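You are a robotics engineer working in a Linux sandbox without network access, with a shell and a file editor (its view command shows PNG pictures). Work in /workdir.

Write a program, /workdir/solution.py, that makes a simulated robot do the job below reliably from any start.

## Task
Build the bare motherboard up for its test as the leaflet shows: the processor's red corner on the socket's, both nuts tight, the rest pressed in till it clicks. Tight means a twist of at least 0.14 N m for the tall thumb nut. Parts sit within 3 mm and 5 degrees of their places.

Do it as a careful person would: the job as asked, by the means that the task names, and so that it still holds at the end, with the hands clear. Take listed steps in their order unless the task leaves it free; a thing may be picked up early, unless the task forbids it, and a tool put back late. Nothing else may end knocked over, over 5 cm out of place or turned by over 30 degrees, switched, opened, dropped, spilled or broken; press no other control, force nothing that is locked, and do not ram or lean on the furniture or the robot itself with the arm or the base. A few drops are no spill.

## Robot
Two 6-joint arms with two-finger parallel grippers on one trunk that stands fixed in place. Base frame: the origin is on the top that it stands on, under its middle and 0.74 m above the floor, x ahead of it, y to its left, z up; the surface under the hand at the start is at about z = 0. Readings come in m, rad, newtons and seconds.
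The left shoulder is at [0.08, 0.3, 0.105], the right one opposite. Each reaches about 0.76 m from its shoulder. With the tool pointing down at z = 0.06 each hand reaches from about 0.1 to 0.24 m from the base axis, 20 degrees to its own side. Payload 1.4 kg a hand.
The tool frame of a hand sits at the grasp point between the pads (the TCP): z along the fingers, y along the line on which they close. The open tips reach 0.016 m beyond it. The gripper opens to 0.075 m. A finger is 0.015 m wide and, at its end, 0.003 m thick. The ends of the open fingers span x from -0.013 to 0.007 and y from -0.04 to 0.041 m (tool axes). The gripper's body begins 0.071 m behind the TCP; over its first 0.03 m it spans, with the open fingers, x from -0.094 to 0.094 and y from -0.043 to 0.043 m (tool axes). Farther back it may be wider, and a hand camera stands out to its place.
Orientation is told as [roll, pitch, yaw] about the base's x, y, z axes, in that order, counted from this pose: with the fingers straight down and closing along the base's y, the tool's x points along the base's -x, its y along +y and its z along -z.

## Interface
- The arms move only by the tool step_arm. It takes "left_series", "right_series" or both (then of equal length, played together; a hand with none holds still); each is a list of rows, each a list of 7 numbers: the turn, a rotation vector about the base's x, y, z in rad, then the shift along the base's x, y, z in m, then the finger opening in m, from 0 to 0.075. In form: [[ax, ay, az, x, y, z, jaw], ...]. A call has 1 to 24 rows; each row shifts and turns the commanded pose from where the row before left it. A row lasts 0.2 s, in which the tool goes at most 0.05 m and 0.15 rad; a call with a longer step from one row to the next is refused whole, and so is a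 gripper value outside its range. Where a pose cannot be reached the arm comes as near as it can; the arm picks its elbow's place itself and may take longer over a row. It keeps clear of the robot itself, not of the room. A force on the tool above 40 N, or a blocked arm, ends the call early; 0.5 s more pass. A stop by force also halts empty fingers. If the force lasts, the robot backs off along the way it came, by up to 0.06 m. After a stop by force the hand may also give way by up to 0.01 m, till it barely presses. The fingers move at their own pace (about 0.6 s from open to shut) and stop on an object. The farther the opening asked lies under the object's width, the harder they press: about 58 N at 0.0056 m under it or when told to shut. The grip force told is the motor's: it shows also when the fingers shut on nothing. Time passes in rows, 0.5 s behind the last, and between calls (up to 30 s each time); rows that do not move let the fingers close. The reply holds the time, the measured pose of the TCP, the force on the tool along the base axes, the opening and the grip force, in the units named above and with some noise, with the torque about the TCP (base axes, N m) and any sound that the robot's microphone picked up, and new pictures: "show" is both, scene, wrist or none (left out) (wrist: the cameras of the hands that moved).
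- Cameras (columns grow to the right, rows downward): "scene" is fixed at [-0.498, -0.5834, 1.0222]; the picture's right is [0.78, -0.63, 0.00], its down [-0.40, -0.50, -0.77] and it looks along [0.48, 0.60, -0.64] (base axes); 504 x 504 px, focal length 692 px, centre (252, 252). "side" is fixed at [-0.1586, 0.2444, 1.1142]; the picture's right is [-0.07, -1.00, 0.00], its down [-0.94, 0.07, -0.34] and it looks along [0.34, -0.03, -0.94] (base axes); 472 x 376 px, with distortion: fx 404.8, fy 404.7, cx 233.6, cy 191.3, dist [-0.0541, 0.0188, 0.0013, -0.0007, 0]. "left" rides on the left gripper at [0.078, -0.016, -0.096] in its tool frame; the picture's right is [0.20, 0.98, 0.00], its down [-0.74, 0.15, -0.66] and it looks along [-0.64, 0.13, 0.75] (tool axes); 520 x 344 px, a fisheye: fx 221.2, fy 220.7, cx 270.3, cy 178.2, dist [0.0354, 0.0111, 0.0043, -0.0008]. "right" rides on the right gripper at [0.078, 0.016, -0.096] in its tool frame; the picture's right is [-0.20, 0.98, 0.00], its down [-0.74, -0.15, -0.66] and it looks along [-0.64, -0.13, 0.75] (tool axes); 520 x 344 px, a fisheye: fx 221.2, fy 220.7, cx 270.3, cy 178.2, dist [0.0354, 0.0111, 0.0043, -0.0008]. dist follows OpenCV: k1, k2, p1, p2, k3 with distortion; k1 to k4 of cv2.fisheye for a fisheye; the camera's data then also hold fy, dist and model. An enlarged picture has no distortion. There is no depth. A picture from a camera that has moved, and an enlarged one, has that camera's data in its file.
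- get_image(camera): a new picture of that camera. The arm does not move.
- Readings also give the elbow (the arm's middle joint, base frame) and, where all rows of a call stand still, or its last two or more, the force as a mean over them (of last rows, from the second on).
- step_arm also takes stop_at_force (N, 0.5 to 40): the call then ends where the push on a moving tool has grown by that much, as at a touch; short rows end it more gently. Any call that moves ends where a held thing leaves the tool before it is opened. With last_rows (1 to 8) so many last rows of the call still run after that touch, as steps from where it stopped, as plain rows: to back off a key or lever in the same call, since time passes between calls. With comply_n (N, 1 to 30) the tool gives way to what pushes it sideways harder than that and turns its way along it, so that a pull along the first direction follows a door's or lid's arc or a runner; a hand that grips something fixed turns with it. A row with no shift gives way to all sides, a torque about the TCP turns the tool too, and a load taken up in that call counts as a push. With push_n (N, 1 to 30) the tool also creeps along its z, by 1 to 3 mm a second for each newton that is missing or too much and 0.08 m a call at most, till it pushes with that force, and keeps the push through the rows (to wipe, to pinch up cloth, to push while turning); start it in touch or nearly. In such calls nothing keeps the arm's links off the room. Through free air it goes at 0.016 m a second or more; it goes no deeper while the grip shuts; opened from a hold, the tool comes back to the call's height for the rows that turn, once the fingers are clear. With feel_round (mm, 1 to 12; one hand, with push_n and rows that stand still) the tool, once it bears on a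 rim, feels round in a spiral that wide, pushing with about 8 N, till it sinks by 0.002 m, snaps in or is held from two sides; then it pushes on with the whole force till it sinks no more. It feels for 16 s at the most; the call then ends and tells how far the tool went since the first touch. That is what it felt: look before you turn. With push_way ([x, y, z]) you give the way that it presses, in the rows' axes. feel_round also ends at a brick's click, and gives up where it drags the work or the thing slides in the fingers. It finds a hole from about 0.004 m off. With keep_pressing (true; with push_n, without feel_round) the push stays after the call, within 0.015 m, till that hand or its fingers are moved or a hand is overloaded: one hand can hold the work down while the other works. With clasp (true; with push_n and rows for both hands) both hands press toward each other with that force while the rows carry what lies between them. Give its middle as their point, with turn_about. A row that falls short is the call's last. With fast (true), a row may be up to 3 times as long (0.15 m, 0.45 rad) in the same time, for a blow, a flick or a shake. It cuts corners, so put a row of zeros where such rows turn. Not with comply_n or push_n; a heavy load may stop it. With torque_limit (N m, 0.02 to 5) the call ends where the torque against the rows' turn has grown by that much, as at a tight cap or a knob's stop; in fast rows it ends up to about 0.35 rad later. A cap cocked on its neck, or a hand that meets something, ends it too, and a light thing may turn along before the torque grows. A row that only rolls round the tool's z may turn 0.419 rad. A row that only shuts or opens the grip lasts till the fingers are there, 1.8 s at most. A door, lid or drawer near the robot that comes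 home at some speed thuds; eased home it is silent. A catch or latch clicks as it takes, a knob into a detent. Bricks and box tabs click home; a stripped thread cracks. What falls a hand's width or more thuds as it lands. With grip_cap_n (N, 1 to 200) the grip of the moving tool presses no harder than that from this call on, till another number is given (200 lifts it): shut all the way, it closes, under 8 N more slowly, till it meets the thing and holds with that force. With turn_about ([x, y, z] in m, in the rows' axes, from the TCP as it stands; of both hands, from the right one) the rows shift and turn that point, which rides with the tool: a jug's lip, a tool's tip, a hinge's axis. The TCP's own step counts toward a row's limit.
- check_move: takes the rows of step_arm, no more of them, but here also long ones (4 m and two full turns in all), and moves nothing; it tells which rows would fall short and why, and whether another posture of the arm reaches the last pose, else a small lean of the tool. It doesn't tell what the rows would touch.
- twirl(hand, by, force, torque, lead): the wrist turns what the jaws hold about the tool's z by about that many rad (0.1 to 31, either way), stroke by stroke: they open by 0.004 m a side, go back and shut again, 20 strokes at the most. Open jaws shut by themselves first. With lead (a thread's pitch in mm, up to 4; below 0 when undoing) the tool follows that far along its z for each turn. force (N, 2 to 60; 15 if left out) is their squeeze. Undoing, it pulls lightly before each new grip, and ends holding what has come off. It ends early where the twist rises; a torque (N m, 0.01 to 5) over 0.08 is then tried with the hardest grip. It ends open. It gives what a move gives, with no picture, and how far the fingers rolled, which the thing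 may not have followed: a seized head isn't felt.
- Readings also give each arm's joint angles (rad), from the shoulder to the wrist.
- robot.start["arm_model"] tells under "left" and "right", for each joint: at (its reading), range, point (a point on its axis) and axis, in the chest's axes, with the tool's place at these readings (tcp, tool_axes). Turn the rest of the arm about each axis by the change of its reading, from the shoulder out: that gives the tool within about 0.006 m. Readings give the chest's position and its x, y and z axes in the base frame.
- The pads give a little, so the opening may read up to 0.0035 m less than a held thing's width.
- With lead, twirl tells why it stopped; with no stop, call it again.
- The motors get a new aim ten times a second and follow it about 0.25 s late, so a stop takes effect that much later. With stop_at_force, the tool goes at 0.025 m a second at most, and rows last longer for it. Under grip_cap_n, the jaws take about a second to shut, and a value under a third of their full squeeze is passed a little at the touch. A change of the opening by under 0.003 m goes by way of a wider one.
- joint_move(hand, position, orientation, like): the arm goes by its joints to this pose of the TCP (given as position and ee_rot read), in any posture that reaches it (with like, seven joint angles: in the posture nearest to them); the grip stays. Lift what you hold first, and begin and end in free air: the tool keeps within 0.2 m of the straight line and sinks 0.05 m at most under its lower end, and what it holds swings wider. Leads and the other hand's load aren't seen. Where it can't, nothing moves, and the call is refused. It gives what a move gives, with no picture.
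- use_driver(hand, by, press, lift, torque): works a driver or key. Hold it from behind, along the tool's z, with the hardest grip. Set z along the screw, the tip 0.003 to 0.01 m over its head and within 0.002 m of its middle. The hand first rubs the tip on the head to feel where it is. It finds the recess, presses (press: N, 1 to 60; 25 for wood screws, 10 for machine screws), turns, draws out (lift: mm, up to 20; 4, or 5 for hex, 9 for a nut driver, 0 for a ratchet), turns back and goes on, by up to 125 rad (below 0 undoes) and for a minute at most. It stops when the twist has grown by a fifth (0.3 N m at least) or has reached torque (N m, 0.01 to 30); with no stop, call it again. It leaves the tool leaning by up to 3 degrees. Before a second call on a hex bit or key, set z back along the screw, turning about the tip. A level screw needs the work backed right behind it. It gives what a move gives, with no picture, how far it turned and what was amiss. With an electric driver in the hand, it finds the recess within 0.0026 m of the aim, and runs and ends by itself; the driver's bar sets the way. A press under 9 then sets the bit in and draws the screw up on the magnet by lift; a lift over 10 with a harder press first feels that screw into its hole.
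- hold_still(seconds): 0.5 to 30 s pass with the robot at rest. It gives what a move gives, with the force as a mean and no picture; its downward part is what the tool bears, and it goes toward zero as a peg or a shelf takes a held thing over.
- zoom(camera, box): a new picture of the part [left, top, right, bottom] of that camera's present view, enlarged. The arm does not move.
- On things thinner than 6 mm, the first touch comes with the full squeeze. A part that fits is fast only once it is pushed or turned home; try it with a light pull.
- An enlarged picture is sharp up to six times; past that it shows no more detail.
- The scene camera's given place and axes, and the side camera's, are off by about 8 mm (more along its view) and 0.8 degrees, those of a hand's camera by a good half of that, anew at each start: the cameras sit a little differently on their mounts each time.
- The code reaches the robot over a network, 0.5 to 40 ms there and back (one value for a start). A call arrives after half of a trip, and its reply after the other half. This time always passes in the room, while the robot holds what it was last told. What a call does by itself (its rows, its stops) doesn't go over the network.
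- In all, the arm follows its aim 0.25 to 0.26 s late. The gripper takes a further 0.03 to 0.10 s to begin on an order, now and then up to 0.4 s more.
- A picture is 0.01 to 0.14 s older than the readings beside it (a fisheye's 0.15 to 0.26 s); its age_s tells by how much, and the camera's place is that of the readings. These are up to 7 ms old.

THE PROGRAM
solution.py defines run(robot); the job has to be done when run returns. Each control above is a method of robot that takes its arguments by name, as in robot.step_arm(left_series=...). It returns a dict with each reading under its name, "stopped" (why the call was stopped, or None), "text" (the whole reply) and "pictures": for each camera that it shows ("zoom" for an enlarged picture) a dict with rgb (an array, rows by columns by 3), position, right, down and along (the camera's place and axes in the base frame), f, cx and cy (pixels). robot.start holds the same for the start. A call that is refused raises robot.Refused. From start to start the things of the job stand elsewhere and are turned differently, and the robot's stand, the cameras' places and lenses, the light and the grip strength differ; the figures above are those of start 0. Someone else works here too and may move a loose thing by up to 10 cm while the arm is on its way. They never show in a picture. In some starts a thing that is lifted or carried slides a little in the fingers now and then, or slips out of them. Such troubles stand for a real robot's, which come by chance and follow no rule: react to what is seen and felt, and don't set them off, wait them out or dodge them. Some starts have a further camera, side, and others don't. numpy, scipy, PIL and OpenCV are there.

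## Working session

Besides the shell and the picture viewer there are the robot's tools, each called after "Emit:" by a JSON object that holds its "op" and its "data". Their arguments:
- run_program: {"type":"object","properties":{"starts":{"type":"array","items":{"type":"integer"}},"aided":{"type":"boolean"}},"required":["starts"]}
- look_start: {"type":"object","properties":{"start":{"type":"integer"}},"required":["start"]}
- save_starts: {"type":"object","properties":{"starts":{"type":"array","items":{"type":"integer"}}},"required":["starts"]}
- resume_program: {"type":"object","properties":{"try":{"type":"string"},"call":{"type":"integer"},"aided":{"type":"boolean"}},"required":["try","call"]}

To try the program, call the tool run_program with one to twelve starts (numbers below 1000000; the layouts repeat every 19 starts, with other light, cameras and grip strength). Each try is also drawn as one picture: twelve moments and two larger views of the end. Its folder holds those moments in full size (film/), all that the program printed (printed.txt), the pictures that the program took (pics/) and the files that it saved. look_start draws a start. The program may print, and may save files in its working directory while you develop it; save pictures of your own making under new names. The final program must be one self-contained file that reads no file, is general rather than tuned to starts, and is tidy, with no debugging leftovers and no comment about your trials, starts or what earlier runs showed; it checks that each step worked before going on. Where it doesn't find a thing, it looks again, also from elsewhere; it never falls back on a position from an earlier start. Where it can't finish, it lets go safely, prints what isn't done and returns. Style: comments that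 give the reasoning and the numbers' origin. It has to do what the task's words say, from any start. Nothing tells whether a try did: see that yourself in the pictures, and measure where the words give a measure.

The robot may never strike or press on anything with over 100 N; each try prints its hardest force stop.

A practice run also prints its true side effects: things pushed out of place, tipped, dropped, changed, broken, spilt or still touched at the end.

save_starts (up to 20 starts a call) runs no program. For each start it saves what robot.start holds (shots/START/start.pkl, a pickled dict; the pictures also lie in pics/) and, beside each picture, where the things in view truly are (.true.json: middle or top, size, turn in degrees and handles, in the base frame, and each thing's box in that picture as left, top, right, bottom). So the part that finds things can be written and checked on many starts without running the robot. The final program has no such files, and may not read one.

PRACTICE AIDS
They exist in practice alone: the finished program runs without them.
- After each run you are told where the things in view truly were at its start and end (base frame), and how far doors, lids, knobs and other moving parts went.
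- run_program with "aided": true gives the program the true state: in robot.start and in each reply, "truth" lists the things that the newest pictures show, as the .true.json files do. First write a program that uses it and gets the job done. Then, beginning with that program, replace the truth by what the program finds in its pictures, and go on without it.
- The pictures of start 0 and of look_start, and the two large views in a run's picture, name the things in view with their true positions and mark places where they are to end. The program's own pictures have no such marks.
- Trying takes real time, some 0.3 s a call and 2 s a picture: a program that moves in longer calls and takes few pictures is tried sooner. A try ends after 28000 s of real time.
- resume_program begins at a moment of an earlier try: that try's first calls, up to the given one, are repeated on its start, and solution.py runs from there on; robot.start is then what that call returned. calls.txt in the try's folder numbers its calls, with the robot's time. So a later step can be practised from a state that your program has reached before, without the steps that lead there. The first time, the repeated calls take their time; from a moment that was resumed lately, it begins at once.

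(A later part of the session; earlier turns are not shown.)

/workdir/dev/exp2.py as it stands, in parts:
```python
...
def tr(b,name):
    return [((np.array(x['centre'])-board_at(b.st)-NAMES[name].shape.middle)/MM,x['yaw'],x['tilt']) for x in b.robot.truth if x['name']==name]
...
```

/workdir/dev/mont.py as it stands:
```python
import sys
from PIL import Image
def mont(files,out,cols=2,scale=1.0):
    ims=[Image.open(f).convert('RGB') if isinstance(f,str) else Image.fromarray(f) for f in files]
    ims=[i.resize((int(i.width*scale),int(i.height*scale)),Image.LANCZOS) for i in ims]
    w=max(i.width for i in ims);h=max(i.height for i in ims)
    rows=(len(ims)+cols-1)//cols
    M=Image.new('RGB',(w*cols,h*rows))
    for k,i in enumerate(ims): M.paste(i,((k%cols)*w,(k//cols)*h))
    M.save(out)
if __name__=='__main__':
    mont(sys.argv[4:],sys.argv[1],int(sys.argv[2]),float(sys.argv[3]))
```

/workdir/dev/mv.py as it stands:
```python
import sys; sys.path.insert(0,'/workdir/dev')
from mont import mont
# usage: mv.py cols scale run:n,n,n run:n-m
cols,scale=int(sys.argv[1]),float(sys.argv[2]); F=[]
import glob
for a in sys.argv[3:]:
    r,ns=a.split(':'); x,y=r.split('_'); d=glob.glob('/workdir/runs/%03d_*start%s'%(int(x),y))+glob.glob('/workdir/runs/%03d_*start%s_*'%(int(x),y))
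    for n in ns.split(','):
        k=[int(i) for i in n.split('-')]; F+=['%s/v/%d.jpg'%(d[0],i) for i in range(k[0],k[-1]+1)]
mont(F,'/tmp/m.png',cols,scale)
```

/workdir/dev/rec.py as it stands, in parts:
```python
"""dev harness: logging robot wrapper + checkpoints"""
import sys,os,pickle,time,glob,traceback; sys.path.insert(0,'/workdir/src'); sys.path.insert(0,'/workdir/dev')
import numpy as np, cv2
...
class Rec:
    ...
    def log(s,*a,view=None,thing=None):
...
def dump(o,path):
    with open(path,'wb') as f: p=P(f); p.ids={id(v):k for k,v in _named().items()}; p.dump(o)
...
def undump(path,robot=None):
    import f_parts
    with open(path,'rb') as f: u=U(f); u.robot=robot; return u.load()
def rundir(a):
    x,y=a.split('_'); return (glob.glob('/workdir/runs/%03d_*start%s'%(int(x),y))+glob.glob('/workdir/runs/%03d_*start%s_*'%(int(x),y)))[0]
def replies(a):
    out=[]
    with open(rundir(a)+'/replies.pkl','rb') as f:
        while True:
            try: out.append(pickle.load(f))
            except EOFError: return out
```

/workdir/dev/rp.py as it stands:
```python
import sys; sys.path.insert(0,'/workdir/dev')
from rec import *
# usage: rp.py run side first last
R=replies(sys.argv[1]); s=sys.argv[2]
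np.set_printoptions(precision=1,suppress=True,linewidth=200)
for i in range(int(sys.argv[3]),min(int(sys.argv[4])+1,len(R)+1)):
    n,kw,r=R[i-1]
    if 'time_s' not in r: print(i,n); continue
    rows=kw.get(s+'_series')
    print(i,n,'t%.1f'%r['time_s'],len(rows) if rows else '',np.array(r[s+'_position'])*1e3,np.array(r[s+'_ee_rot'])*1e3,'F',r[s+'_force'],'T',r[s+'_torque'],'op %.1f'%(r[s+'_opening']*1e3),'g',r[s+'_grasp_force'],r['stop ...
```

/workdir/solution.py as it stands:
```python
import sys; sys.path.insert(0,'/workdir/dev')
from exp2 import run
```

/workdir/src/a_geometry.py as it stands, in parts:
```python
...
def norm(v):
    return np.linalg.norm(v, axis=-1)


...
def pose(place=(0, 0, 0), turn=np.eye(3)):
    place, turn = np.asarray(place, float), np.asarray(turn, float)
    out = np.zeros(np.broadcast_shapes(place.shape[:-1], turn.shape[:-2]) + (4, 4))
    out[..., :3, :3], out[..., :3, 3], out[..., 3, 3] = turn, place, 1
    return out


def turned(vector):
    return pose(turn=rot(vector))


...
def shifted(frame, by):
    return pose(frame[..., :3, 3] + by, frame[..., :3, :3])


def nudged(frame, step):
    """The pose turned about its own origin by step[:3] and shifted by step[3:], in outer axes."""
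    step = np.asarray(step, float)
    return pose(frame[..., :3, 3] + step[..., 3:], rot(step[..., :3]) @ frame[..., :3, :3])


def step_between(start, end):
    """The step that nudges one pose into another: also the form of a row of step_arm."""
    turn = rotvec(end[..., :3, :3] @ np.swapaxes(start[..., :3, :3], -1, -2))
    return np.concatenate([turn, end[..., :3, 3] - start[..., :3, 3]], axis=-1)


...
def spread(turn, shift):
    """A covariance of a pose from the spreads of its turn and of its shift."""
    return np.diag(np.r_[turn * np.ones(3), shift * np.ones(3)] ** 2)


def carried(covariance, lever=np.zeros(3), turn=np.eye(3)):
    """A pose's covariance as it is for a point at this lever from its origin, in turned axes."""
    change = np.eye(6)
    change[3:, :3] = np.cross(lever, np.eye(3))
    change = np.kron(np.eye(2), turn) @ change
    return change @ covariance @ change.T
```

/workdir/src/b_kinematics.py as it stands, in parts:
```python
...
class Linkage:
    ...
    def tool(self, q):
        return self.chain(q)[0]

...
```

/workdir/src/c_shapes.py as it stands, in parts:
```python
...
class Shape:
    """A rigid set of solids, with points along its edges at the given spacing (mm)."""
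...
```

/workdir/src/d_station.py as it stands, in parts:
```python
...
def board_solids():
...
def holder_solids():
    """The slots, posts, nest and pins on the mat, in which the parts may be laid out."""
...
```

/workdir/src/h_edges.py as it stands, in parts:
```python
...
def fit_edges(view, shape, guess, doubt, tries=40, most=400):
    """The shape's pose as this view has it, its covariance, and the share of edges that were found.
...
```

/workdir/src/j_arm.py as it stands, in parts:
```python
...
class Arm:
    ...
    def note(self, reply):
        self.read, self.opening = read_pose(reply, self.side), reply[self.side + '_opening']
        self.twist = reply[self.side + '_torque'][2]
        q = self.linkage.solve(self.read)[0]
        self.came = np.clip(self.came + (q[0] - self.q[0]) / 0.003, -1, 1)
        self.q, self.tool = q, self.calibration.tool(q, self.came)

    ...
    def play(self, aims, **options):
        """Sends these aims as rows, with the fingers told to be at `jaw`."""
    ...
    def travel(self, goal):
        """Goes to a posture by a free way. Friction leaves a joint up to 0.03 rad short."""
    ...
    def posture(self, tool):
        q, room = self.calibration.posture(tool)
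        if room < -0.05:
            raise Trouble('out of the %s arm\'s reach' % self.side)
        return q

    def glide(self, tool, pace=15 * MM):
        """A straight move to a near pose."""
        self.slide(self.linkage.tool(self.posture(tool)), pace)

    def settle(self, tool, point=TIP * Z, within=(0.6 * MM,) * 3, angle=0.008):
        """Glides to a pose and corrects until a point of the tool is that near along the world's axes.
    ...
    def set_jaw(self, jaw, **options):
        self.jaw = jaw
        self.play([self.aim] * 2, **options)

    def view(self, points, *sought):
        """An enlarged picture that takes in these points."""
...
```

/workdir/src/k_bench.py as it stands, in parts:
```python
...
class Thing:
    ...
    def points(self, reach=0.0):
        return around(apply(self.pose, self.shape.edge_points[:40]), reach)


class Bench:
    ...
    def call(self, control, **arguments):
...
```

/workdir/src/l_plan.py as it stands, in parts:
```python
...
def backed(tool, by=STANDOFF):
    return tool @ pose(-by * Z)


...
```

```bash
cd /workdir && for s in 0 1 5 6 10; do echo "== $s"; grep -E "stroke 13|nut on|yaws" runs/009_start$s/log.txt | cut -c1-150; grep -E "final" runs/009_start$s/log.txt | tr -s ' ' | cut -c1-140; done; for s in 0 6 8; do tail -9 runs/009_start$s/log.txt | cut -c1-130; done;  python3 dev/mv.py 4 0.7 9_8:43,57,31,37
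```

```text
== 0
#289 t360 c10 nut on 0.9 [ -8.1   0.5 -85.7  -0.4  -0.6   3.4] [(array([ 6. ,  4. , 50.5]), -168.0, 0), (array([-204. , -183. ,    0.5]), -109.0, 0)] 
#289 t360 c10 yaws left 29
#469 t646 c12 stroke 13 tq [30. 70. 50.  0.] lag [2.9 7.6 9.8 6. ] z [-0.9 -1.2 -1.4 -1.7] g 13.7 seen 0.86 [ 8.7 -3.5 -2.2] [(array([ 6. ,  4. , 45.5
#548 t722 c13 nut on 0.32 [ -3.5 -31.4 -17.5  -1.2  -2.5   6.3] [(array([ 6. ,  4. , 45.5]), 9.0, 0), (array([  2. , -73. ,  52.5]), -153.0, 34)] v65
#548 t722 c13 yaws left 29
#733 t1023 c15 stroke 13 tq [70. 80. 80. 50.] lag [-0.7 -4.3 -2.3 -4.3] z [-7.2 -6.7 -9.  -8.8] g 33.1 seen 0.28 [  9.  -28.2   1.6] [(array([ 6. ,  4
#499 t673 c12 final [[ 30. 50. 50. 50. 40. 30. 0. 110. 30. 20. 60. 40. 30. 20. 90. 50. 50. 60. 40. 60. 40. 70. 20.
#763 t1051 c15 final [[ 40. 20. 30. 10. 50. 30. 40. 0. 0. -50. 30. 10. 0. 10. 40. 0. 90. 30. -10. -20. -20. 30. -10.
== 1
#286 t360 c10 nut on 0.86 [ 9.2  0.5 42.3 -0.2  0.5  3.3] [(array([ 6. ,  4. , 50.5]), 180.0, 0), (array([-170. , -232. ,    0.5]), -167.0, 0)] v43
#286 t360 c10 yaws left 29
#452 t638 c12 stroke 13 tq [60. 70. 70. 90.] lag [ 9.5 13.   9.2 10.8] z [0.9 1.2 0.5 0.1] g 8.7 seen 0.82 [11.9 -4.2 -2.3] [(array([ 6. ,  4. , 45.5]
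#519 t709 c13 nut on 0.86 [-6.9 -2.5  6.8  0.1 -1.1  4.1] [(array([ 6. ,  4. , 45.5]), -46.0, 0), (array([  6. , -84. ,  50.5]), -90.0, 0)] v64
#519 t709 c13 yaws right 13
#654 t889 c15 stroke 13 tq [40. 80.] lag [8.8 8. ] z [-1.7 -1.8] g 11.7 seen 0.85 [7.4 4.4 1.3] [(array([ 6. ,  4. , 45.5]), -46.0, 0), (array([  6. ,
#481 t665 c12 final [[ 80. 10. -10. 0. 30. -10. 50. 40. 80. 110. -40. 10. 20. 40. -10. 10. 80. 10. 60. 100. 80. -10. 70.
#682 t912 c15 final [[ 40. 60. 40. 0. 100. 20. 10. 90. 30. 50. 100. 40. 40. 50. 90. 60. 70. 60. 60. 100. 50. 50. 100.
== 5
#296 t357 c10 nut on 0.87 [-6.4  4.2 20.1 -0.7  0.9  3.4] [(array([ 6. ,  4. , 50.5]), 123.0, 0), (array([  44. , -275. ,   12.5]), -162.0, 0)] v44
#296 t357 c10 yaws left 29
#466 t636 c12 stroke 13 tq [20. 80. 80. 60.] lag [12.7  8.2  8.1  8.2] z [-1.7 -1.3 -1.5 -2.2] g 13.6 seen 0.89 [ 9.8 -7.9 -2.5] [(array([ 6. ,  4. , 
#536 t705 c14 nut on 0.89 [ -6.3  -3.4 -35.7   0.1  -1.    4. ] [(array([ 6. ,  4. , 45.5]), -112.0, 0), (array([  6. , -84. ,  50.5]), -91.0, 0)] v65
#536 t705 c14 yaws right 29
#495 t662 c12 final [[ 80. 90. 30. 40. 40. 40. 40. 20. 40. 60. 60. 60. 10. 40. 40. 20. 60. 80. 20. 10. 40. -20. 70.
== 6
#281 t340 c10 nut on 0.89 [-3.8  7.3 15.8 -0.4  0.   3.4] [(array([ 6. ,  4. , 50.5]), 128.0, 0), (array([-47. , 158. ,  12.5]), 134.0, 0)] v43
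#281 t340 c10 yaws left 29
#456 t627 c12 stroke 13 tq [50. 60. 70. 70.] lag [12.7 12.5  6.4  3.4] z [-1.9 -2.  -1.9 -2.4] g 8.9 seen 0.86 [ 9.1 -1.4 -1.8] [(array([ 6. ,  4. , 4
#531 t698 c14 nut on 0.86 [12.4  2.5 48.6 -1.1  0.2  4.2] [(array([ 6. ,  4. , 45.5]), 47.0, 0), (array([  6. , -84. ,  50.5]), 89.0, 0)] v64
#531 t698 c14 yaws right 14
#667 t884 c15 stroke 13 tq [ 40. 110.] lag [5.3 9.3] z [-0.1 -0.2] g 7.9 seen 0.87 [13.4  3.1  0.5] [(array([ 6. ,  4. , 45.5]), 47.0, 0), (array([  6
#486 t655 c12 final [[ 20. 40. 70. 20. 0. 30. 30. -10. 50. 30. 40. 50. 10. 100. 60. 30. 90. 40. 20. 60. 60. 40. 20.
#698 t910 c16 final [[ 20. -10. 0. 40. 0. 10. 20. 60. 0. 20. 10. 0. 40. 10. 70. -10. 40. 70. 10. 10. 60. 20. 90.
== 10
#308 t365 c10 nut on 0.86 [-7.6 -4.5 23.6 -0.3  0.1  2.9] [(array([ 6. ,  4. , 50.5]), -155.0, 0), (array([-143. , -106. ,   12.5]), 32.0, 0)] v45
#308 t365 c10 yaws left 29
#478 t643 c12 stroke 13 tq [60. 90. 30. 40.] lag [7.3 8.1 4.7 7.2] z [-0.4 -0.3 -0.7 -2.1] g 12.6 seen 0.85 [14.4 -6.9 -1.8] [(array([ 6. ,  4. , 45.5
#507 t670 c12 final [[ -40. 60. 80. 50. 10. 40. 20. 10. 20. 30. 20. 90. -10. 50. 60. 50. -10. -20. 80. -20. 0. 60. 60.
#795 t1092 c17 hold fan [0.9, 0.9] [-15.4   4.6   4.8   0.7   0.1  -0. ] v85
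#805 t1099 c17 hover [ 0.7 -2.   0.1 -0.4 -0.4  6.9] F [0.8, 0.9, -0.1] op 49.0
#806 t1101 c17 down [-1.3 -0.2 -1.9 -1.  -1.   4.5] F [0.4, 0.8, 6.0] op 49.0
#807 t1102 c17 3N [ 2.6  0.1 -1.9 -0.9 -0.2  4.2] F [-2.2, 0.5, 5.5] op 49.0
#808 t1104 c17 wiggle [-3.9 -7.1 -2.2  3.3 -2.9  4. ] F [2.3, 0.7, 6.9] op 49.0
#809 t1105 c17 push8 [-3.8 -8.  -1.1  3.1 -2.6  3.4] F [0.7, 0.7, 10.9] op 49.0
#810 t1106 c17 push14 [-2.2 -3.1 -0.8  2.9 -1.9  2.5] F [-1.2, 0.9, 15.1] op 49.0
#811 t1108 c17 push20 [-0.4  0.  -1.1  2.4 -2.   1.1] F [0.1, 0.9, 20.9] op 49.0
#816 t1112 c18 seated? 0.89 [-42.2  -1.4  -2.9   3.   -3.8   4.7] [(array([  9. , -43. ,  73.5]), -90.0, 2)] v86
#726 t942 c17 hold fan [0.84, 0.84] [ 2.5  4.5 -4.9  0.7  0.  -0.2] v84
#733 t948 c17 hover [ 2.6 -1.2 -2.6 -0.2  0.3  5.8] F [1.1, 0.3, 0.1] op 48.8
#734 t949 c17 down [ 8.8 -5.8 -3.   0.3  0.6  4.9] F [2.9, 1.2, 4.8] op 48.8
#735 t950 c17 3N [-2.5  2.6 -2.3  0.2  0.4  4.6] F [1.8, 1.9, 5.7] op 48.8
#736 t953 c17 wiggle [-2.3 -6.  -2.9  2.6  1.4  3.5] F [-4.2, -3.4, 1.0] op 48.8
#737 t954 c17 push8 [-5.2 -8.9 -2.8  3.   0.8  2.5] F [-1.7, 0.4, 6.5] op 48.8
#738 t956 c17 push14 [-12.3  -9.   -0.5   3.1   0.2   1.1] F [-0.5, 1.9, 13.5] op 48.8
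#739 t957 c17 push20 [-14.1 -17.7   0.1   2.9  -0.4  -1. ] F [-1.5, 2.0, 19.6] op 48.8
#744 t962 c17 seated? 0.85 [-29.8 -84.3   1.6   3.1   2.2   2.1] [(array([ 10. , -39. ,  70.5]), 90.0, 5)] v85
#710 t931 c18 board [-2.7  6.8  0.8  0.5  0.3 -0.1]
#711 t931 c18 hold fan [0.98, 0.98] [ 8.6 -4.7 -2.5 -0.5 -0.4  1.1] v84
#716 t934 c18 hover [-2.3 -0.1 -0.3 -0.2 -0.2  6.5] F [-1.3, 0.0, 1.1] op 48.9
#717 t936 c18 down [-3.6 -6.9  3.2  0.7  0.3  3. ] F [-1.0, 2.2, 1.5] op 48.9
#718 t937 c18 3N [ 2.5 -0.1  3.9 -0.2  0.9  3.2] F [0.6, -0.6, 1.2] op 48.9
#719 t939 c18 wiggle [ 2.7  2.9 12.1 -0.9  2.3  3.2] F [0.1, 2.4, 0.9] op 48.9
#720 t941 c18   > step_arm {} heard: snap
#720 t941 c18 push8 [10.8 23.1 -3.2 -3.6  1.3 -1.1] F [1.0, 4.1, 4.7] op 48.9
#725 t945 c18 seated? 0.9 [-15.8  -6.8  17.6  -1.4   1.6   3.2] [(array([  5. , -38. ,  68.4]), -90.0, 2)] v85
```

View /tmp/m.png

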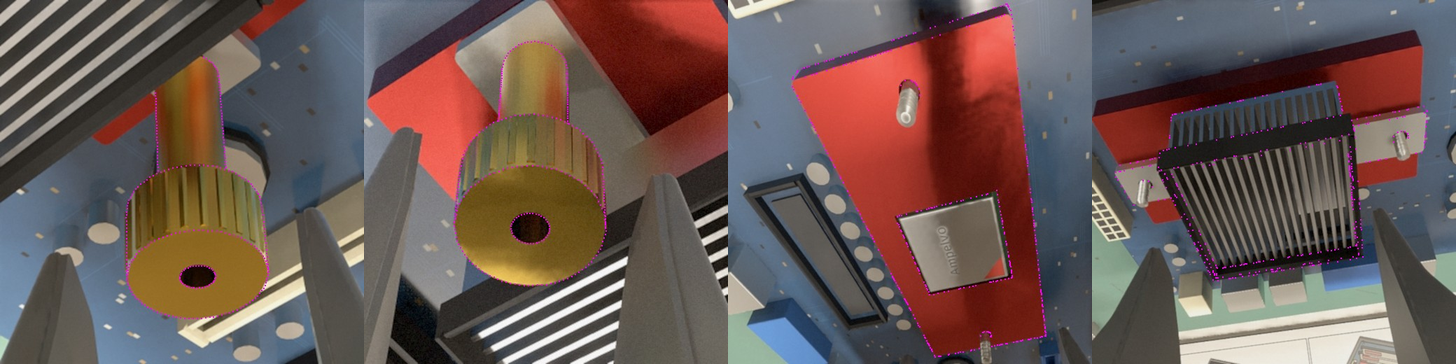

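```bash
cd /workdir && f(){ echo "== $1"; tail -$2 runs/009_start$1/log.txt | grep -v inspect | cut -c1-130; }; f 1 3; python3 dev/rp.py 9_1 right 696 698 | cut -c1-130; f 2 6;  python3 dev/rp.py 9_2 right 270 274 | cut -c1-130; f 3 3; python3 dev/rp.py 9_3 left 222 227 | cut -c1-130; tail -7 runs/009_start7/log.txt | cut -c1-330; f 10 5; f 11 4; f 13 4; grep -A8 "hold socket" runs/009_start12/log.txt | tail -7 | cut -c1-130; grep -B6 "#548 .*nut on" runs/009_start0/log.txt | cut -c1-130; grep -h -E "take proc|shut 2[89]|hold proc" runs/009_start{0,1,2,3,5,6,8,10,12}/log.txt | cut -c14-90 | awk 'NR%4!=0' | tr -s ' ' | paste - - -
```

```text
== 1
#697 t931 c17   > step_arm {} right hand out of reach, approached as far as the arm can: row 2 (row 2: the arm would meet the robo
#698 t932 c17   > step_arm {} right hand out of reach, approached as far as the arm can: row 1 (row 1: the arm would meet the robo
#698 t932 c17 TROUBLE the right hand is held off its place
696 zoom
697 step_arm t931.0 3 [ 150.2 -221.5   54.9] [-262.  468. 1354.] F [0.7, 0.4, 0.2] T [-0.01, 0.03, -0.02] op 55.2 g 0.1  
698 step_arm t931.8 1 [ 150.1 -222.    54.9] [-262.  470. 1356.] F [0.1, 0.3, 0.7] T [-0.02, 0.03, -0.01] op 55.2 g 0.1  
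== 2
#247 t308 c10 take thumb nut 0.88 [-2.  -1.1  0.7  0.1 -0.1 -1.8] v40
#257 t316 c10 shut 16.1 18.0 [-0.4 -2.7 -0.  -0.2 -0.  -0.9]
#260 t319 c10 hold thumb nut [0.92, 0.92] [ 7.   1.3 -1.9 -0.1 -0.2 -0.5] v41
#263 t323 c10 board [-1.9 -0.  -4.4  0.5 -0.9  0.3]
#264 t323 c10 hold thumb nut [0.91, 0.91] [ 2.6  0.5 -1.2 -0.2 -0.1 -0.3] v42
#274 t331 c10 TROUBLE the right hand is held off its place
270 step_arm t327.9 1 [334.6  62.   99.3] [  69. -215.  958.] F [3.0, 4.1, 0.5] T [-0.03, 0.06, 0.02] op 16.1 g 50.8  
271 step_arm t328.6 1 [336.8  64.6 107. ] [  72. -234.  941.] F [5.2, 6.1, 2.1] T [-0.09, 0.03, 0.02] op 16.1 g 51.4  
272 step_arm t329.4 1 [335.7  63.4 102.6] [  66. -220.  943.] F [-7.0, -7.2, -4.4] T [0.04, -0.08, 0.0] op 16.1 g 51.3  
273 step_arm t330.1 1 [333.7  66.6 105.2] [  64. -225.  956.] F [-0.4, -1.7, -0.6] T [-0.07, -0.01, -0.03] op 16.1 g 50.8  
274 step_arm t330.9 1 [333.6  64.7 100.8] [  64. -216.  956.] F [1.3, 0.8, 0.2] T [-0.02, 0.01, -0.03] op 16.1 g 51.3  
== 3
#226 t291 c9   > step_arm {} left hand out of reach, approached as far as the arm can: row 1 (row 1: the arm would meet the other 
#227 t292 c9   > step_arm {} left hand out of reach, approached as far as the arm can: row 1 (row 1: the arm would meet the other 
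#227 t292 c9 TROUBLE the left hand is held off its place
222 step_arm t288.1 1 [ 138.2 -193.1   66.9] [   91.  -394. -1252.] F [-0.8, -1.4, 0.3] T [0.03, -0.01, 0.03] op 58.9 g 0.1  
223 step_arm t288.8 1 [ 138.2 -193.1   66.9] [   91.  -394. -1252.] F [-0.2, -1.5, -0.1] T [0.0, 0.03, 0.06] op 58.9 g 0.0  
224 step_arm t289.5 1 [ 138.1 -193.1   66.8] [   91.  -394. -1252.] F [-0.5, -2.0, -1.1] T [0.03, 0.02, 0.01] op 58.9 g 0.1  
225 step_arm t290.5 2 [ 143.5 -193.6   54.8] [   84.  -391. -1250.] F [-1.4, 9.2, -1.7] T [-0.08, -0.07, -0.01] op 58.9 g 0.4  
226 step_arm t291.2 1 [ 143.4 -194.4   54.4] [   84.  -394. -1250.] F [-0.3, -0.5, 0.5] T [0.01, 0.03, 0.02] op 58.9 g 0.0  
227 step_arm t292.0 1 [ 143.4 -194.4   54.4] [   84.  -394. -1250.] F [-0.1, -0.3, 0.7] T [0.01, -0.01, 0.01] op 58.9 g 0.0  
#127 t182 c7   > step_arm {} right hand out of reach, approached as far as the arm can: row 10 (row 10: the arm would meet the robot's body; short by 0.001 m and 0.052 rad)
#127 t182 c7 AGAIN [ 266.8 -156.3   90.4   15.9  -50.6 -859.1]
#130 t184 c7   > step_arm {} right hand out of reach, approached as far as the arm can: row 1 (row 1: the arm would meet the robot's body; short by 0.002 m and 0.122 rad)
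#130 t184 c7 AGAIN [ 263.6 -155.4   87.8   15.6  -50.7 -856.2]
#133 t187 c7   > step_arm {} right hand out of reach, approached as far as the arm can: row 1 (row 1: the arm would meet the robot's body; short by 0.002 m and 0.122 rad)
#133 t187 c7 AGAIN [ 263.6 -155.4   87.8   15.6  -50.7 -856.2]
#135 t189 c7 TROUBLE the right arm did not get where it was sent
== 10
#518 t683 c13 plan 1.67 [('pick', 'left', 154), ('seat', 'left', 154)]
#521 t687 c13 take thumb nut 0.27 [ 0.1  0.6 -2.  -1.4  0.9 -0.3] v63
#521 t687 c13 TROUBLE it is no longer where it was seen
== 11
#149 t202 c7 take processor 0.86 [-4.   2.2 -3.6 -0.1 -0.4  0.7] v23
#154 t207 c7 shut 28.8 29.7 [-1.5 -3.1  0.  -0.3  0.   0.3]
#155 t209 c7   > step_arm {} stopped in row 6 (right hand): the held thing left the tool; the commanded pose is now the measured o
#155 t209 c7 TROUBLE stopped in row 6 (right hand): the held thing left the tool; the commanded pose is now the measured one
== 13
#138 t178 c6 take processor 0.85 [-5.8  8.2 -2.6 -0.5 -0.4 -0.1] v23
#143 t183 c6 shut 28.6 29.7 [-0.7 -0.6 -0.  -0.1 -0.  -0.6]
#144 t185 c6   > step_arm {} stopped in row 6 (right hand): the held thing left the tool; the commanded pose is now the measured o
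#144 t185 c6 TROUBLE stopped in row 6 (right hand): the held thing left the tool; the commanded pose is now the measured one
#198 t260 c8 down [-1.9 -1.6 -0.5 -0.1  0.1 19.9] F [1.9, -0.9, 1.0] op 51.7
#199 t262 c8 down2 [-2.8 -3.5  0.   0.3 -0.1 13.6] F [1.2, 0.3, 9.4] op 51.7
#200 t263 c8 3N [ 5.2 -0.4 -2.3  0.3  0.9 13.1] F [-2.2, 1.8, 1.6] op 51.7
#201 t265 c8 wiggle [ 4.1  1.5  0.4  0.6  0.9 13.2] F [-3.3, 2.3, 2.8] op 51.7
#206 t269 c8 seated? 0.44 [74.7  7.6 -6.7 -1.1  0.6 -0. ] [(array([  7. , -39. ,  45.5]), -90.0, 0)] v32
#213 t279 c8 inspect cooler 0.8 [-0.4 -0.5  0.4] v33
#213 t279 c8 inspect cooler 0.8 [-0.4 -0.5  0.4] v34
#528 t706 c13 board [ 0.6 -0.3  0.6  0.3  0.4 -0.3]
#529 t706 c13 hold thumb nut [0.9, 0.9] [-1.5  3.4 -0.3  0.3 -0.  -0.3] v64
#540 t714 c13 hover [-2.3 -1.   2.5 -0.  -0.3 14.5] F [-0.3, 0.5, -0.3] op 15.8
#541 t716 c13 down [-0.6  5.   1.8 -1.9  0.7  8.5] F [1.2, 0.2, 3.4] op 15.8
#542 t716 c13 3N [-0.8  7.   1.  -1.9  0.2  8.1] F [-0.1, -0.3, 6.4] op 15.8
#543 t719 c13 wiggle [-2.1 -2.1 -3.7 -1.1  0.7  8. ] F [-2.1, 0.8, 4.8] op 15.8
#548 t722 c13 nut on 0.32 [ -3.5 -31.4 -17.5  -1.2  -2.5   6.3] [(array([ 6. ,  4. , 45.5]), 9.0, 0), (array([  2. , -73. ,  52.5]
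take processor 0.9 [-1.8 3.8 4.9 -1. -0.4 0.8] v22	shut 28.8 29.7 [-1.6 4.7 0. 0.6 0. 0.8]	hold processor [0.79, 0.81] [-1.3 6.4 1.2 -1.4 -0.1 0.3] v23
take processor 0.89 [-4.8 8.8 0.5 -2.2 0.4 0.4] v21	shut 28.8 29.7 [-2.1 -2.4 0. -0.5 -0. 0.4]	hold processor [0.79, 0.78] [ 4. 10.2 0.7 -1.6 0. 0.6] v22
take processor 0.83 [-8.2 -2.7 -1.9 -2.7 -1.7 1. ] v21	shut 28.9 29.7 [ 4. -1.9 0. -0.4 0. -0.4]	hold processor [0.75, 0.76] [ 2.9 0.5 2. -0.1 -0.2 -1.6] v22
take processor 0.9 [ 1.4 5. 2.1 -2.1 0.7 -0.1] v20	shut 28.9 29.7 [ 0.2 -0.2 0. 0.1 0. 0.6]	hold processor [0.78, 0.78] [ 9.4 8.3 1. -0.4 -0.2 -0.2] v21
take processor 0.94 [ 1.8 7.5 0.5 -0.3 -0.3 -0.2] v22	shut 28.7 29.7 [ 1.7 1.4 0. -0.1 0. -0.1]	hold processor [0.82, 0.82] [-3.4 -2.8 0.7 -1.6 0.2 0.8] v23
take processor 0.89 [-2. -2.4 0. -1.3 -0.8 0.3] v21	shut 28.8 29.7 [-0.2 -0.1 0. -0.4 0. -0.2]	hold processor [0.82, 0.82] [ 4.9 7.7 -5.2 -0.8 0.2 0.3] v22
take processor 0.89 [-3.6 -0.9 -1.7 -2. 0.6 0.7] v21	shut 28.8 29.7 [ 0.4 -1.3 0. -0.4 -0. -0.2]	hold processor [0.76, 0.8] [ 4.1 -3.5 -7.1 -2.5 -0.1 1.2] v22
take processor 0.92 [-5. -4.5 4.3 2.5 -0.4 -0.2] v23	shut 28.8 29.7 [ 1.2 -3. -0. 0.1 0. 0.6]	hold processor [0.79, 0.8] [-3.6 4.3 -0.4 -0.4 0. 0.3] v24
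take processor 0.85 [-4.5 1.5 0.3 -0.1 -0.6 0.6] v22	shut 28.8 29.7 [ 3.1 -2. 0. -0.5 -0. 0.5]	hold processor [0.76, 0.76] [ 0.3 -5.3 0.4 0.1 -0.2 1.1] v23
```

```bash
cd /workdir && tail -5 runs/009_start5/log.txt | cut -c1-170; python3 dev/rp.py 9_5 right 668 672 | cut -c1-140; grep -h "would meet" runs/009_start*/log.txt | grep -o "the arm would meet[^;]*" | sort | uniq -c; cat > dev/exp3.py <<'EOF'
from exp2 import *
def run(robot):
    robot=Rec(robot); b,th,goal=undump('/workdir/runs/009_start8/ck_453_tight.pkl',robot); a=b.arms[0]
    for x in b.arms: x.note(robot.start)
    up=pose((0,0,(37-8+16)*MM),np.diag([-1.,1,-1]))
    yaws=np.arange(0,6.28,.05); q,room=a.calibration.posture(goal@turned(np.outer(yaws,Z))@up); mid=yaws[np.argmin(np.abs(q[:,5]))]
    yaws=(mid+np.arange(-1.75,1.76,.125))[::-1]; rise=-.002
    def tools(r): return shifted(goal,r*Z)@turned(np.outer(yaws,Z))@up
    def aims(r): return a.linkage.tool(a.calibration.posture(tools(r))[0])
    hard=0
    for s in range(10):
        a.settle(tools(rise)[0],within=(1.2*MM,)*3,angle=.02); a.set_jaw(0,grip_cap_n=10); out=[]
        A=aims(rise-.001)
        for k in range(1,len(A),4):
            a.play(A[k:k+4]); out.append((a.twist*1e3,step_between(a.aim,a.read)[2]*1e3,a.opening*1e3))
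        out=np.array(out); b.call('hold_still',seconds=2); tw=a.twist
        a.set_jaw(.028)
        v=a.view(th.points(.012),th); G,_,qq=fit_edges(v,th.shape,shifted(goal,rise*Z),spread(.03,.002),100)
        b.log('stroke',s,'tq',out[:,0],tw,'lag',out[:,1],'op',out[:,2],'seen',qq,step_between(goal,G)[5]/MM,tr(b,'tall thumb nut')[0])
        a.play(aims(rise+.005)[::-1])
        hard+=out[-1,1]>17
        if hard>=2: break
    dump((b,th,goal),'ck_%d_tight.pkl'%b.robot.n)
    for cap in (15,20,30,200):
        a.settle(tools(rise)[8],within=(1.2*MM,)*3,angle=.02); a.set_jaw(0,grip_cap_n=cap); out=[]; T0=tools(rise)[8]
        for k in range(1,16):
            a.glide(nudged(T0,[0,0,-.012*k,0,0,0])); t=a.twist; b.call('hold_still',seconds=1); out.append((t*1e3,a.twist*1e3,step_between(a.aim,a.read)[2]*1e3,step_between(T0,a.tool)[2]*1e3))
        a.glide(a.tool); a.set_jaw(.028); v=a.view(th.points(.012),th)
        b.log('final',cap,'\n',np.array(out).T.round(),tr(b,'tall thumb nut')[0])
    a.glide(backed(a.tool)); a.travel(Arm.RESTING)
    R=b.arms[1]
    for rows in ([[0,0,0,0,0,-.1,.05],[0,0,0,-.25,0,0,.05],[0,0,0,.25,0,0,.05]],[[0,0,0,0,0,-.01,.05]]):
        r=robot.check_move(right_series=rows); b.log(r)
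EOF
ls runs/009_start8/ck*tight*; sed -i 's/exp2/exp3/' solution.py; python3 dev/mv.py 4 0.7 9_10:61-63 9_12:32
```

```text
#639 t867 c15 stroke 7 tq [140.  60.  70.  70.] lag [16.7 13.9  7.7  6. ] z [-1.  -2.  -3.  -3.7] g 8.0 seen 0.86 [4.2 3.6 1.2] [(array([ 6. ,  4. , 45.5]), -112.0, 0), (
#652 t889 c15 stroke 8 tq [130.  70.  50.  20.] lag [17.9 13.8 15.8 12.2] z [-1.1 -1.7 -3.3 -4.2] g 10.1 seen 0.85 [3.3 5.9 1.3] [(array([ 6. ,  4. , 45.5]), -112.0, 0), 
#664 t909 c15 stroke 9 tq [120. 110. 110. 100.] lag [14.9 13.8  9.7 15.1] z [-0.4 -1.1 -2.8 -3.8] g 12.1 seen 0.84 [5.4 3.6 1.3] [(array([ 6. ,  4. , 45.5]), -112.0, 0), 
#672 t925 c15   > step_arm {} stopped in row 7 (right hand): the held thing left the tool; the commanded pose is now the measured one
#672 t925 c15 TROUBLE stopped in row 7 (right hand): the held thing left the tool; the commanded pose is now the measured one
668 step_arm t917.3 1 [334.   -0.4  97.6] [ -44.   25. 2574.] F [2.1, 2.3, 1.4] T [-0.03, 0.03, -0.02] op 28.4 g 0.0  
669 step_arm t919.0 2 [333.6  -0.7  96.6] [ -44.   25. 2576.] F [0.9, 0.7, 0.6] T [-0.04, 0.08, 0.01] op 16.8 g 13.0  
670 step_arm t920.9 7 [332.6   2.7  94.3] [ -59.  -28. 1717.] F [-3.5, -5.2, -0.8] T [0.05, 0.04, 0.11] op 17.1 g 9.7  
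671 step_arm t923.3 7 [339.2   5.9  93.3] [-25. -99. 829.] F [-0.1, -1.0, -1.1] T [0.06, -0.04, -0.05] op 14.5 g 8.5  
672 step_arm t925.2 7 [353.6   0.5  90.3] [  19. -131.  126.] F [-1.2, -0.8, -0.1] T [-0.01, -0.02, -0.03] op 0.0 g 38.4 stopped in row 7 (r
      2 the arm would meet the other arm
      5 the arm would meet the robot's body
runs/009_start8/ck_454_tight.pkl
runs/009_start8/ck_655_tight.pkl
```

View /tmp/m.png

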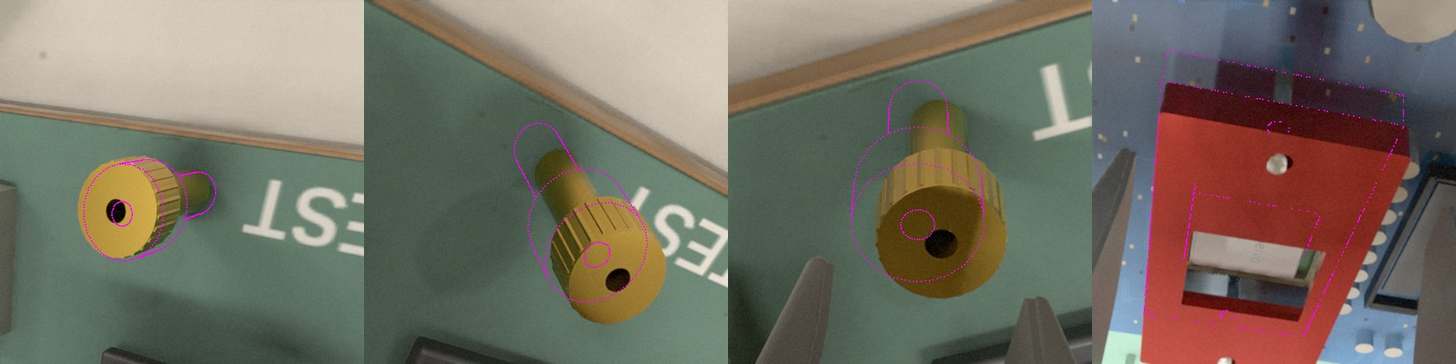

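```bash
cd /workdir && sed -i 's/ck_453/ck_454/' dev/exp3.py && sed -n '450,457p' runs/009_start8/calls.txt | cut -c1-100; cat > dev/calchk.py <<'EOF'
import sys; sys.path.insert(0,'/workdir/dev')
from rec import *
from m_handle import *
import re
np.set_printoptions(precision=1,suppress=True,linewidth=200)
ALL=Shape(board_solids()+holder_solids()+MAT.solids,1.5)
out={}
for s in (0,1,2,3,5,6,7,8,10,11,12,13):
    d=rundir('9_%d'%s); R=replies('9_%d'%s); b=undump(sorted(glob.glob(d+'/ck_*[0-9].pkl'),key=lambda f:int(f.split('_')[-1][:-4]))[0])
    want={int(m[1]):(m[2],int(m[3])) for m in re.finditer(r'#(\d+) .* survey (\w+) .* v(\d+)',open(d+'/log.txt').read())}
    for a in b.arms: out[s,a.side]=dict(cal=a.calibration,extra=[])
    for i,(n,kw,r) in enumerate(R[:max(want)],1):
        if 'time_s' in r:
            for a in b.arms: a.note(r)
        if i in want:
            a=b.arms[want[i][0]=='right']; v=undump(d+'/v/%d.pkl'%want[i][1])[0]; v.blockers=[x for x in v.blockers if x[0] not in (BOARD,HOLDERS,MAT,TABLE)]
            seen,left,q=fit_edges(v,ALL,np.eye(4),carried(spread(.015,.003),-v.eye),200,900)
            cam=inv(seen)@v.camera; D=carried(left,v.eye)
            if q>.6 and np.sqrt(np.trace(D[3:,3:]))<.0015: out[s,a.side]['extra'].append((a.q,a.came,cam,D,step_between(v.camera,cam),np.sqrt(np.diag(v.doubt))))
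    for a in b.arms:
        E=out[s,a.side]['extra']; print(s,a.side,'hand',a.calibration.values[6:12]*1e3,'off',a.calibration.values[12:18]*1e3,'err mrad',np.array([norm(e[4][:3]) for e in E]).round(3)*1e3)
dump(out,'/workdir/dev/calchk.pkl')
EOF
OMP_NUM_THREADS=1 python3 dev/calchk.py | tr -s ' '
```

```text
450 615.7 s step_arm
451 616.7 s hold_still
452 616.7 s zoom
453 622.2 s step_arm
454 623.8 s step_arm
455 624.5 s step_arm
456 625.2 s step_arm
457 626.4 s step_arm
0 left hand [-1.3 2.7 2.5 0. -0.2 -0.3] off [ 3.2 4.3 -6.7 -11.5 27.4 59.8] err mrad [ 2. 6. 7. 6. 8. 7. 18. 8. 5. 9. 8. 9. 9.]
0 right hand [-2.6 8.1 -0.8 -0. 0.3 -0.8] off [ -0.9 8.5 -0.3 25. -17.2 -14.2] err mrad [14.]
1 left hand [-5.6 3.4 0.6 0. 0.1 -0.4] off [ -3.3 2.2 -1.4 29.8 -13.3 17.2] err mrad [ 4. 5. 5. 7. 8. 8. 18. 5.]
1 right hand [ 7.4 -2.2 1.6 0. 0.2 0. ] off [ -0. 3.7 8.2 11.3 -14.8 42.7] err mrad [3. 6. 4. 8.]
2 left hand [-3.8 8.6 -0.7 0.3 -0.1 0. ] off [ 3.5 13.3 -15.2 -24.6 41. -17.8] err mrad [4. 8. 5. 6. 5. 3. 1. 3.]
2 right hand [-0.2 5.5 -3. -0.1 0.1 -0.7] off [ 2.6 2.5 -9.1 -35.4 34.6 -74.7] err mrad [ 7. 4. 5. 6. 17.]
3 left hand [-1.4 1.5 0.4 -0.1 -0.4 -0.5] off [ -2.1 10.7 1.3 14.6 -15.4 3.3] err mrad [3. 7. 2. 5. 2. 6. 7.]
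3 right hand [ 4.7 3.2 -0.6 -0.4 -0.2 -0.5] off [ 1.2 10.6 -2.3 -11.8 -0. -18.3] err mrad [5. 5. 7.]
5 left hand [-3.5 5.1 -1. -0.3 0. -0.6] off [ -0.7 7. -6.6 -56.7 -9.6 -25. ] err mrad [4. 2. 1. 8. 3. 4. 8.]
5 right hand [ 1.8 6.2 -1.8 -0.1 0.7 -0.4] off [ -3. 10.3 14.6 29.9 -46.4 -34.1] err mrad [10. 9. 10. 9. 35. 12.]
6 left hand [-9. 6.8 -1.2 0.2 0.1 -0.3] off [ 4.7 11. -9.5 -11.2 42.4 -28.8] err mrad [2. 6. 8. 9. 5. 4. 5.]
6 right hand [ 6.6 -0.6 1.1 -0.5 -0. -1.3] off [ 2.4 7.6 7.5 23.1 21.2 26.2] err mrad [ 8. 10. 5. 8. 5. 12. 7.]
7 left hand [ 2.2 3.9 1.5 -0.1 -0.5 -0.7] off [ -1.9 9.1 -3.7 -9.5 -25.2 28.2] err mrad [ 7. 9. 11. 7. 8.]
7 right hand [ 0.8 5.5 -2.4 -0. 0. 0.1] off [ 4.5 0.8 5.2 11.8 46.8 -59.9] err mrad [4. 6. 4. 6. 3. 5.]
8 left hand [ 3. 4.7 1. -0.2 -0.3 -0.7] off [ -3.8 3.2 -13.6 -44. -36.8 20.7] err mrad [ 5. 6. 6. 4. 12. 5. 7. 4.]
8 right hand [ 6.7 -2.9 3.9 -0.5 0. -0.4] off [ 1.2 -5.8 5.2 26.1 12.4 99. ] err mrad [ 6. 5. 13. 7. 10.]
10 left hand [-3.1 3.8 -0.7 -2.8 0.6 -1. ] off [ -5.3 -6.6 9.8 -35.9 -26.8 -8.7] err mrad [ 5. 11. 11. 9. 6. 7. 4. 9. 3. 4. 9. 8.]
10 right hand [ 2.4 4.1 0.1 -0.1 0.3 -0.3] off [-0.7 11. 1.1 7.8 -3. 6.9] err mrad []
11 left hand [-0.9 2.1 0.1 -0.3 0.1 -0.9] off [ -1. 9.9 9.2 36.7 -16.7 4.2] err mrad [ 6. 5. 3. 1. 1. 11. 6.]
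11 right hand [ 5.6 -1.5 1.4 -0.5 -0.2 -1.4] off [ -2.3 -4.9 -1.7 -32.2 -29.5 31.9] err mrad [ 4. 7. 10. 13. 9. 15. 4. 6.]
12 left hand [-3.3 2. 0.7 -0.4 0.1 -0.2] off [ -0.2 -0.1 -9.6 -27.4 -8.8 18.5] err mrad [2. 2. 4. 6. 6. 4. 2. 5. 6.]
12 right hand [ 8. -3.2 -1.7 -0.1 0. 0. ] off [ -1.3 5.2 6.9 11.4 -1.5 -42.4] err mrad [ 5. 7. 11. 16.]
13 left hand [-7.4 -0.8 -4.2 -0.4 -0.3 -0.6] off [ 2.1 7.6 -4.8 3.9 27.6 -110.4] err mrad [5. 8. 3. 8. 1. 4. 6.]
13 right hand [-1.9 2.6 -1.4 -0.1 0.1 -1. ] off [ 1.3 6.5 9.3 36.7 24.7 -33. ] err mrad [ 3. 13. 5. 6. 3. 28.]
```

Emit:
{"op": "resume_program", "data": {"try": "009_start8", "call": 454, "aided": true}}

```text
start 8: the program crashed; ended at 641 s after 13 calls; force stops 0; side effects: none; picture: runs/010_start8/film.png
truly, at the start (base frame, m): test processor middle [0.215, -0.103, 0.027], turned -90.0 degrees; socket frame middle [0.283, -0.193, 0.023], turned -90.0 degrees; heat sink cooler middle [0.36, -0.193, 0.028], turned -90.0 degrees; tall thumb nut middle [0.321, -0.275, 0.019], turned 36.0 degrees; tall thumb nut middle [0.186, 0.068, 0.031], turned -110.0 degrees; clip-on fan middle [0.186, -0.28, 0.016], turned 162.0 degrees; silver memory stick middle [0.469, -0.17, 0.031], turned -90.0 degrees; silver memory stick middle [0.427, -0.17, 0.031], turned -90.0 degrees; graphics card middle [0.318, 0.287, 0.023], turned -161.0 degrees; network card middle [0.497, 0.349, 0.016], turned 162.0 degrees; square heat sink middle [0.14, 0.294, 0.009], turned 104.0 degrees; long heat sink middle [0.351, 0.423, 0.021], turned -97.0 degrees; boot stick middle [0.445, 0.247, 0.035], turned -90.0 degrees; buzzer middle [0.184, 0.425, 0.012], turned 150.0 degrees; start button plug middle [0.169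, 0.005, 0.013], turned 131.0 degrees; blue staff t-shirt middle [0.327, -0.415, 0.044], its own corners (two of the hem, then the upper outer ends) [[0.233, -0.423, 0.003], [0.337, -0.397, 0.002], [0.246, -0.544, 0.012], [0.258, -0.356, 0.001]], the middle of its top edge [0.437, -0.447, 0.005], 12% lying open
truly, at the end (base frame, m): test processor middle [0.336, 0.035, 0.038], turned -90.0 degrees; socket frame middle [0.336, 0.035, 0.036], turned -90.0 degrees; heat sink cooler middle [0.336, 0.036, 0.057], turned -90.0 degrees; tall thumb nut middle [0.336, 0.079, 0.063], turned 34.0 degrees; tall thumb nut middle [0.186, 0.068, 0.031], turned -110.0 degrees; clip-on fan middle [0.186, -0.282, 0.015], turned 164.0 degrees; silver memory stick middle [0.468, -0.17, 0.031], turned -90.0 degrees; silver memory stick middle [0.426, -0.17, 0.031], turned -90.0 degrees; graphics card middle [0.319, 0.287, 0.023], turned -161.0 degrees; network card middle [0.498, 0.349, 0.016], turned 161.0 degrees; square heat sink middle [0.14, 0.294, 0.009], turned 104.0 degrees; long heat sink middle [0.351, 0.425, 0.02], turned -96.0 degrees; boot stick middle [0.445, 0.247, 0.035], turned -90.0 degrees; buzzer middle [0.184, 0.425, 0.012], turned 150.0 degrees; start button plug middle [0.169, 0.005, 0.013], turned 131.0 degrees; test stand motherboard middle [0.33, 0.075, 0.034], turned -90.0 degrees
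Traceback (most recent call last):
  File "/workdir/dev/exp3.py", line 18, in run
    v=a.view(th.points(.012),th); G,_,qq=fit_edges(v,th.shape,shifted(goal,rise*Z),spread(.03,.002),100)
  File "/workdir/src/j_arm.py", line 222, in view
    picture = self.bench.zoom(self.side, np.array([left, top]), np.array([right, bottom]))
  File "/workdir/src/k_bench.py", line 53, in zoom
    lens = self.robot.start['pictures'][camera]
           ~~~~~~~~~~~~~~~~~~~~~~~~~~~~^^^^^^^^
KeyError: 'left'
```

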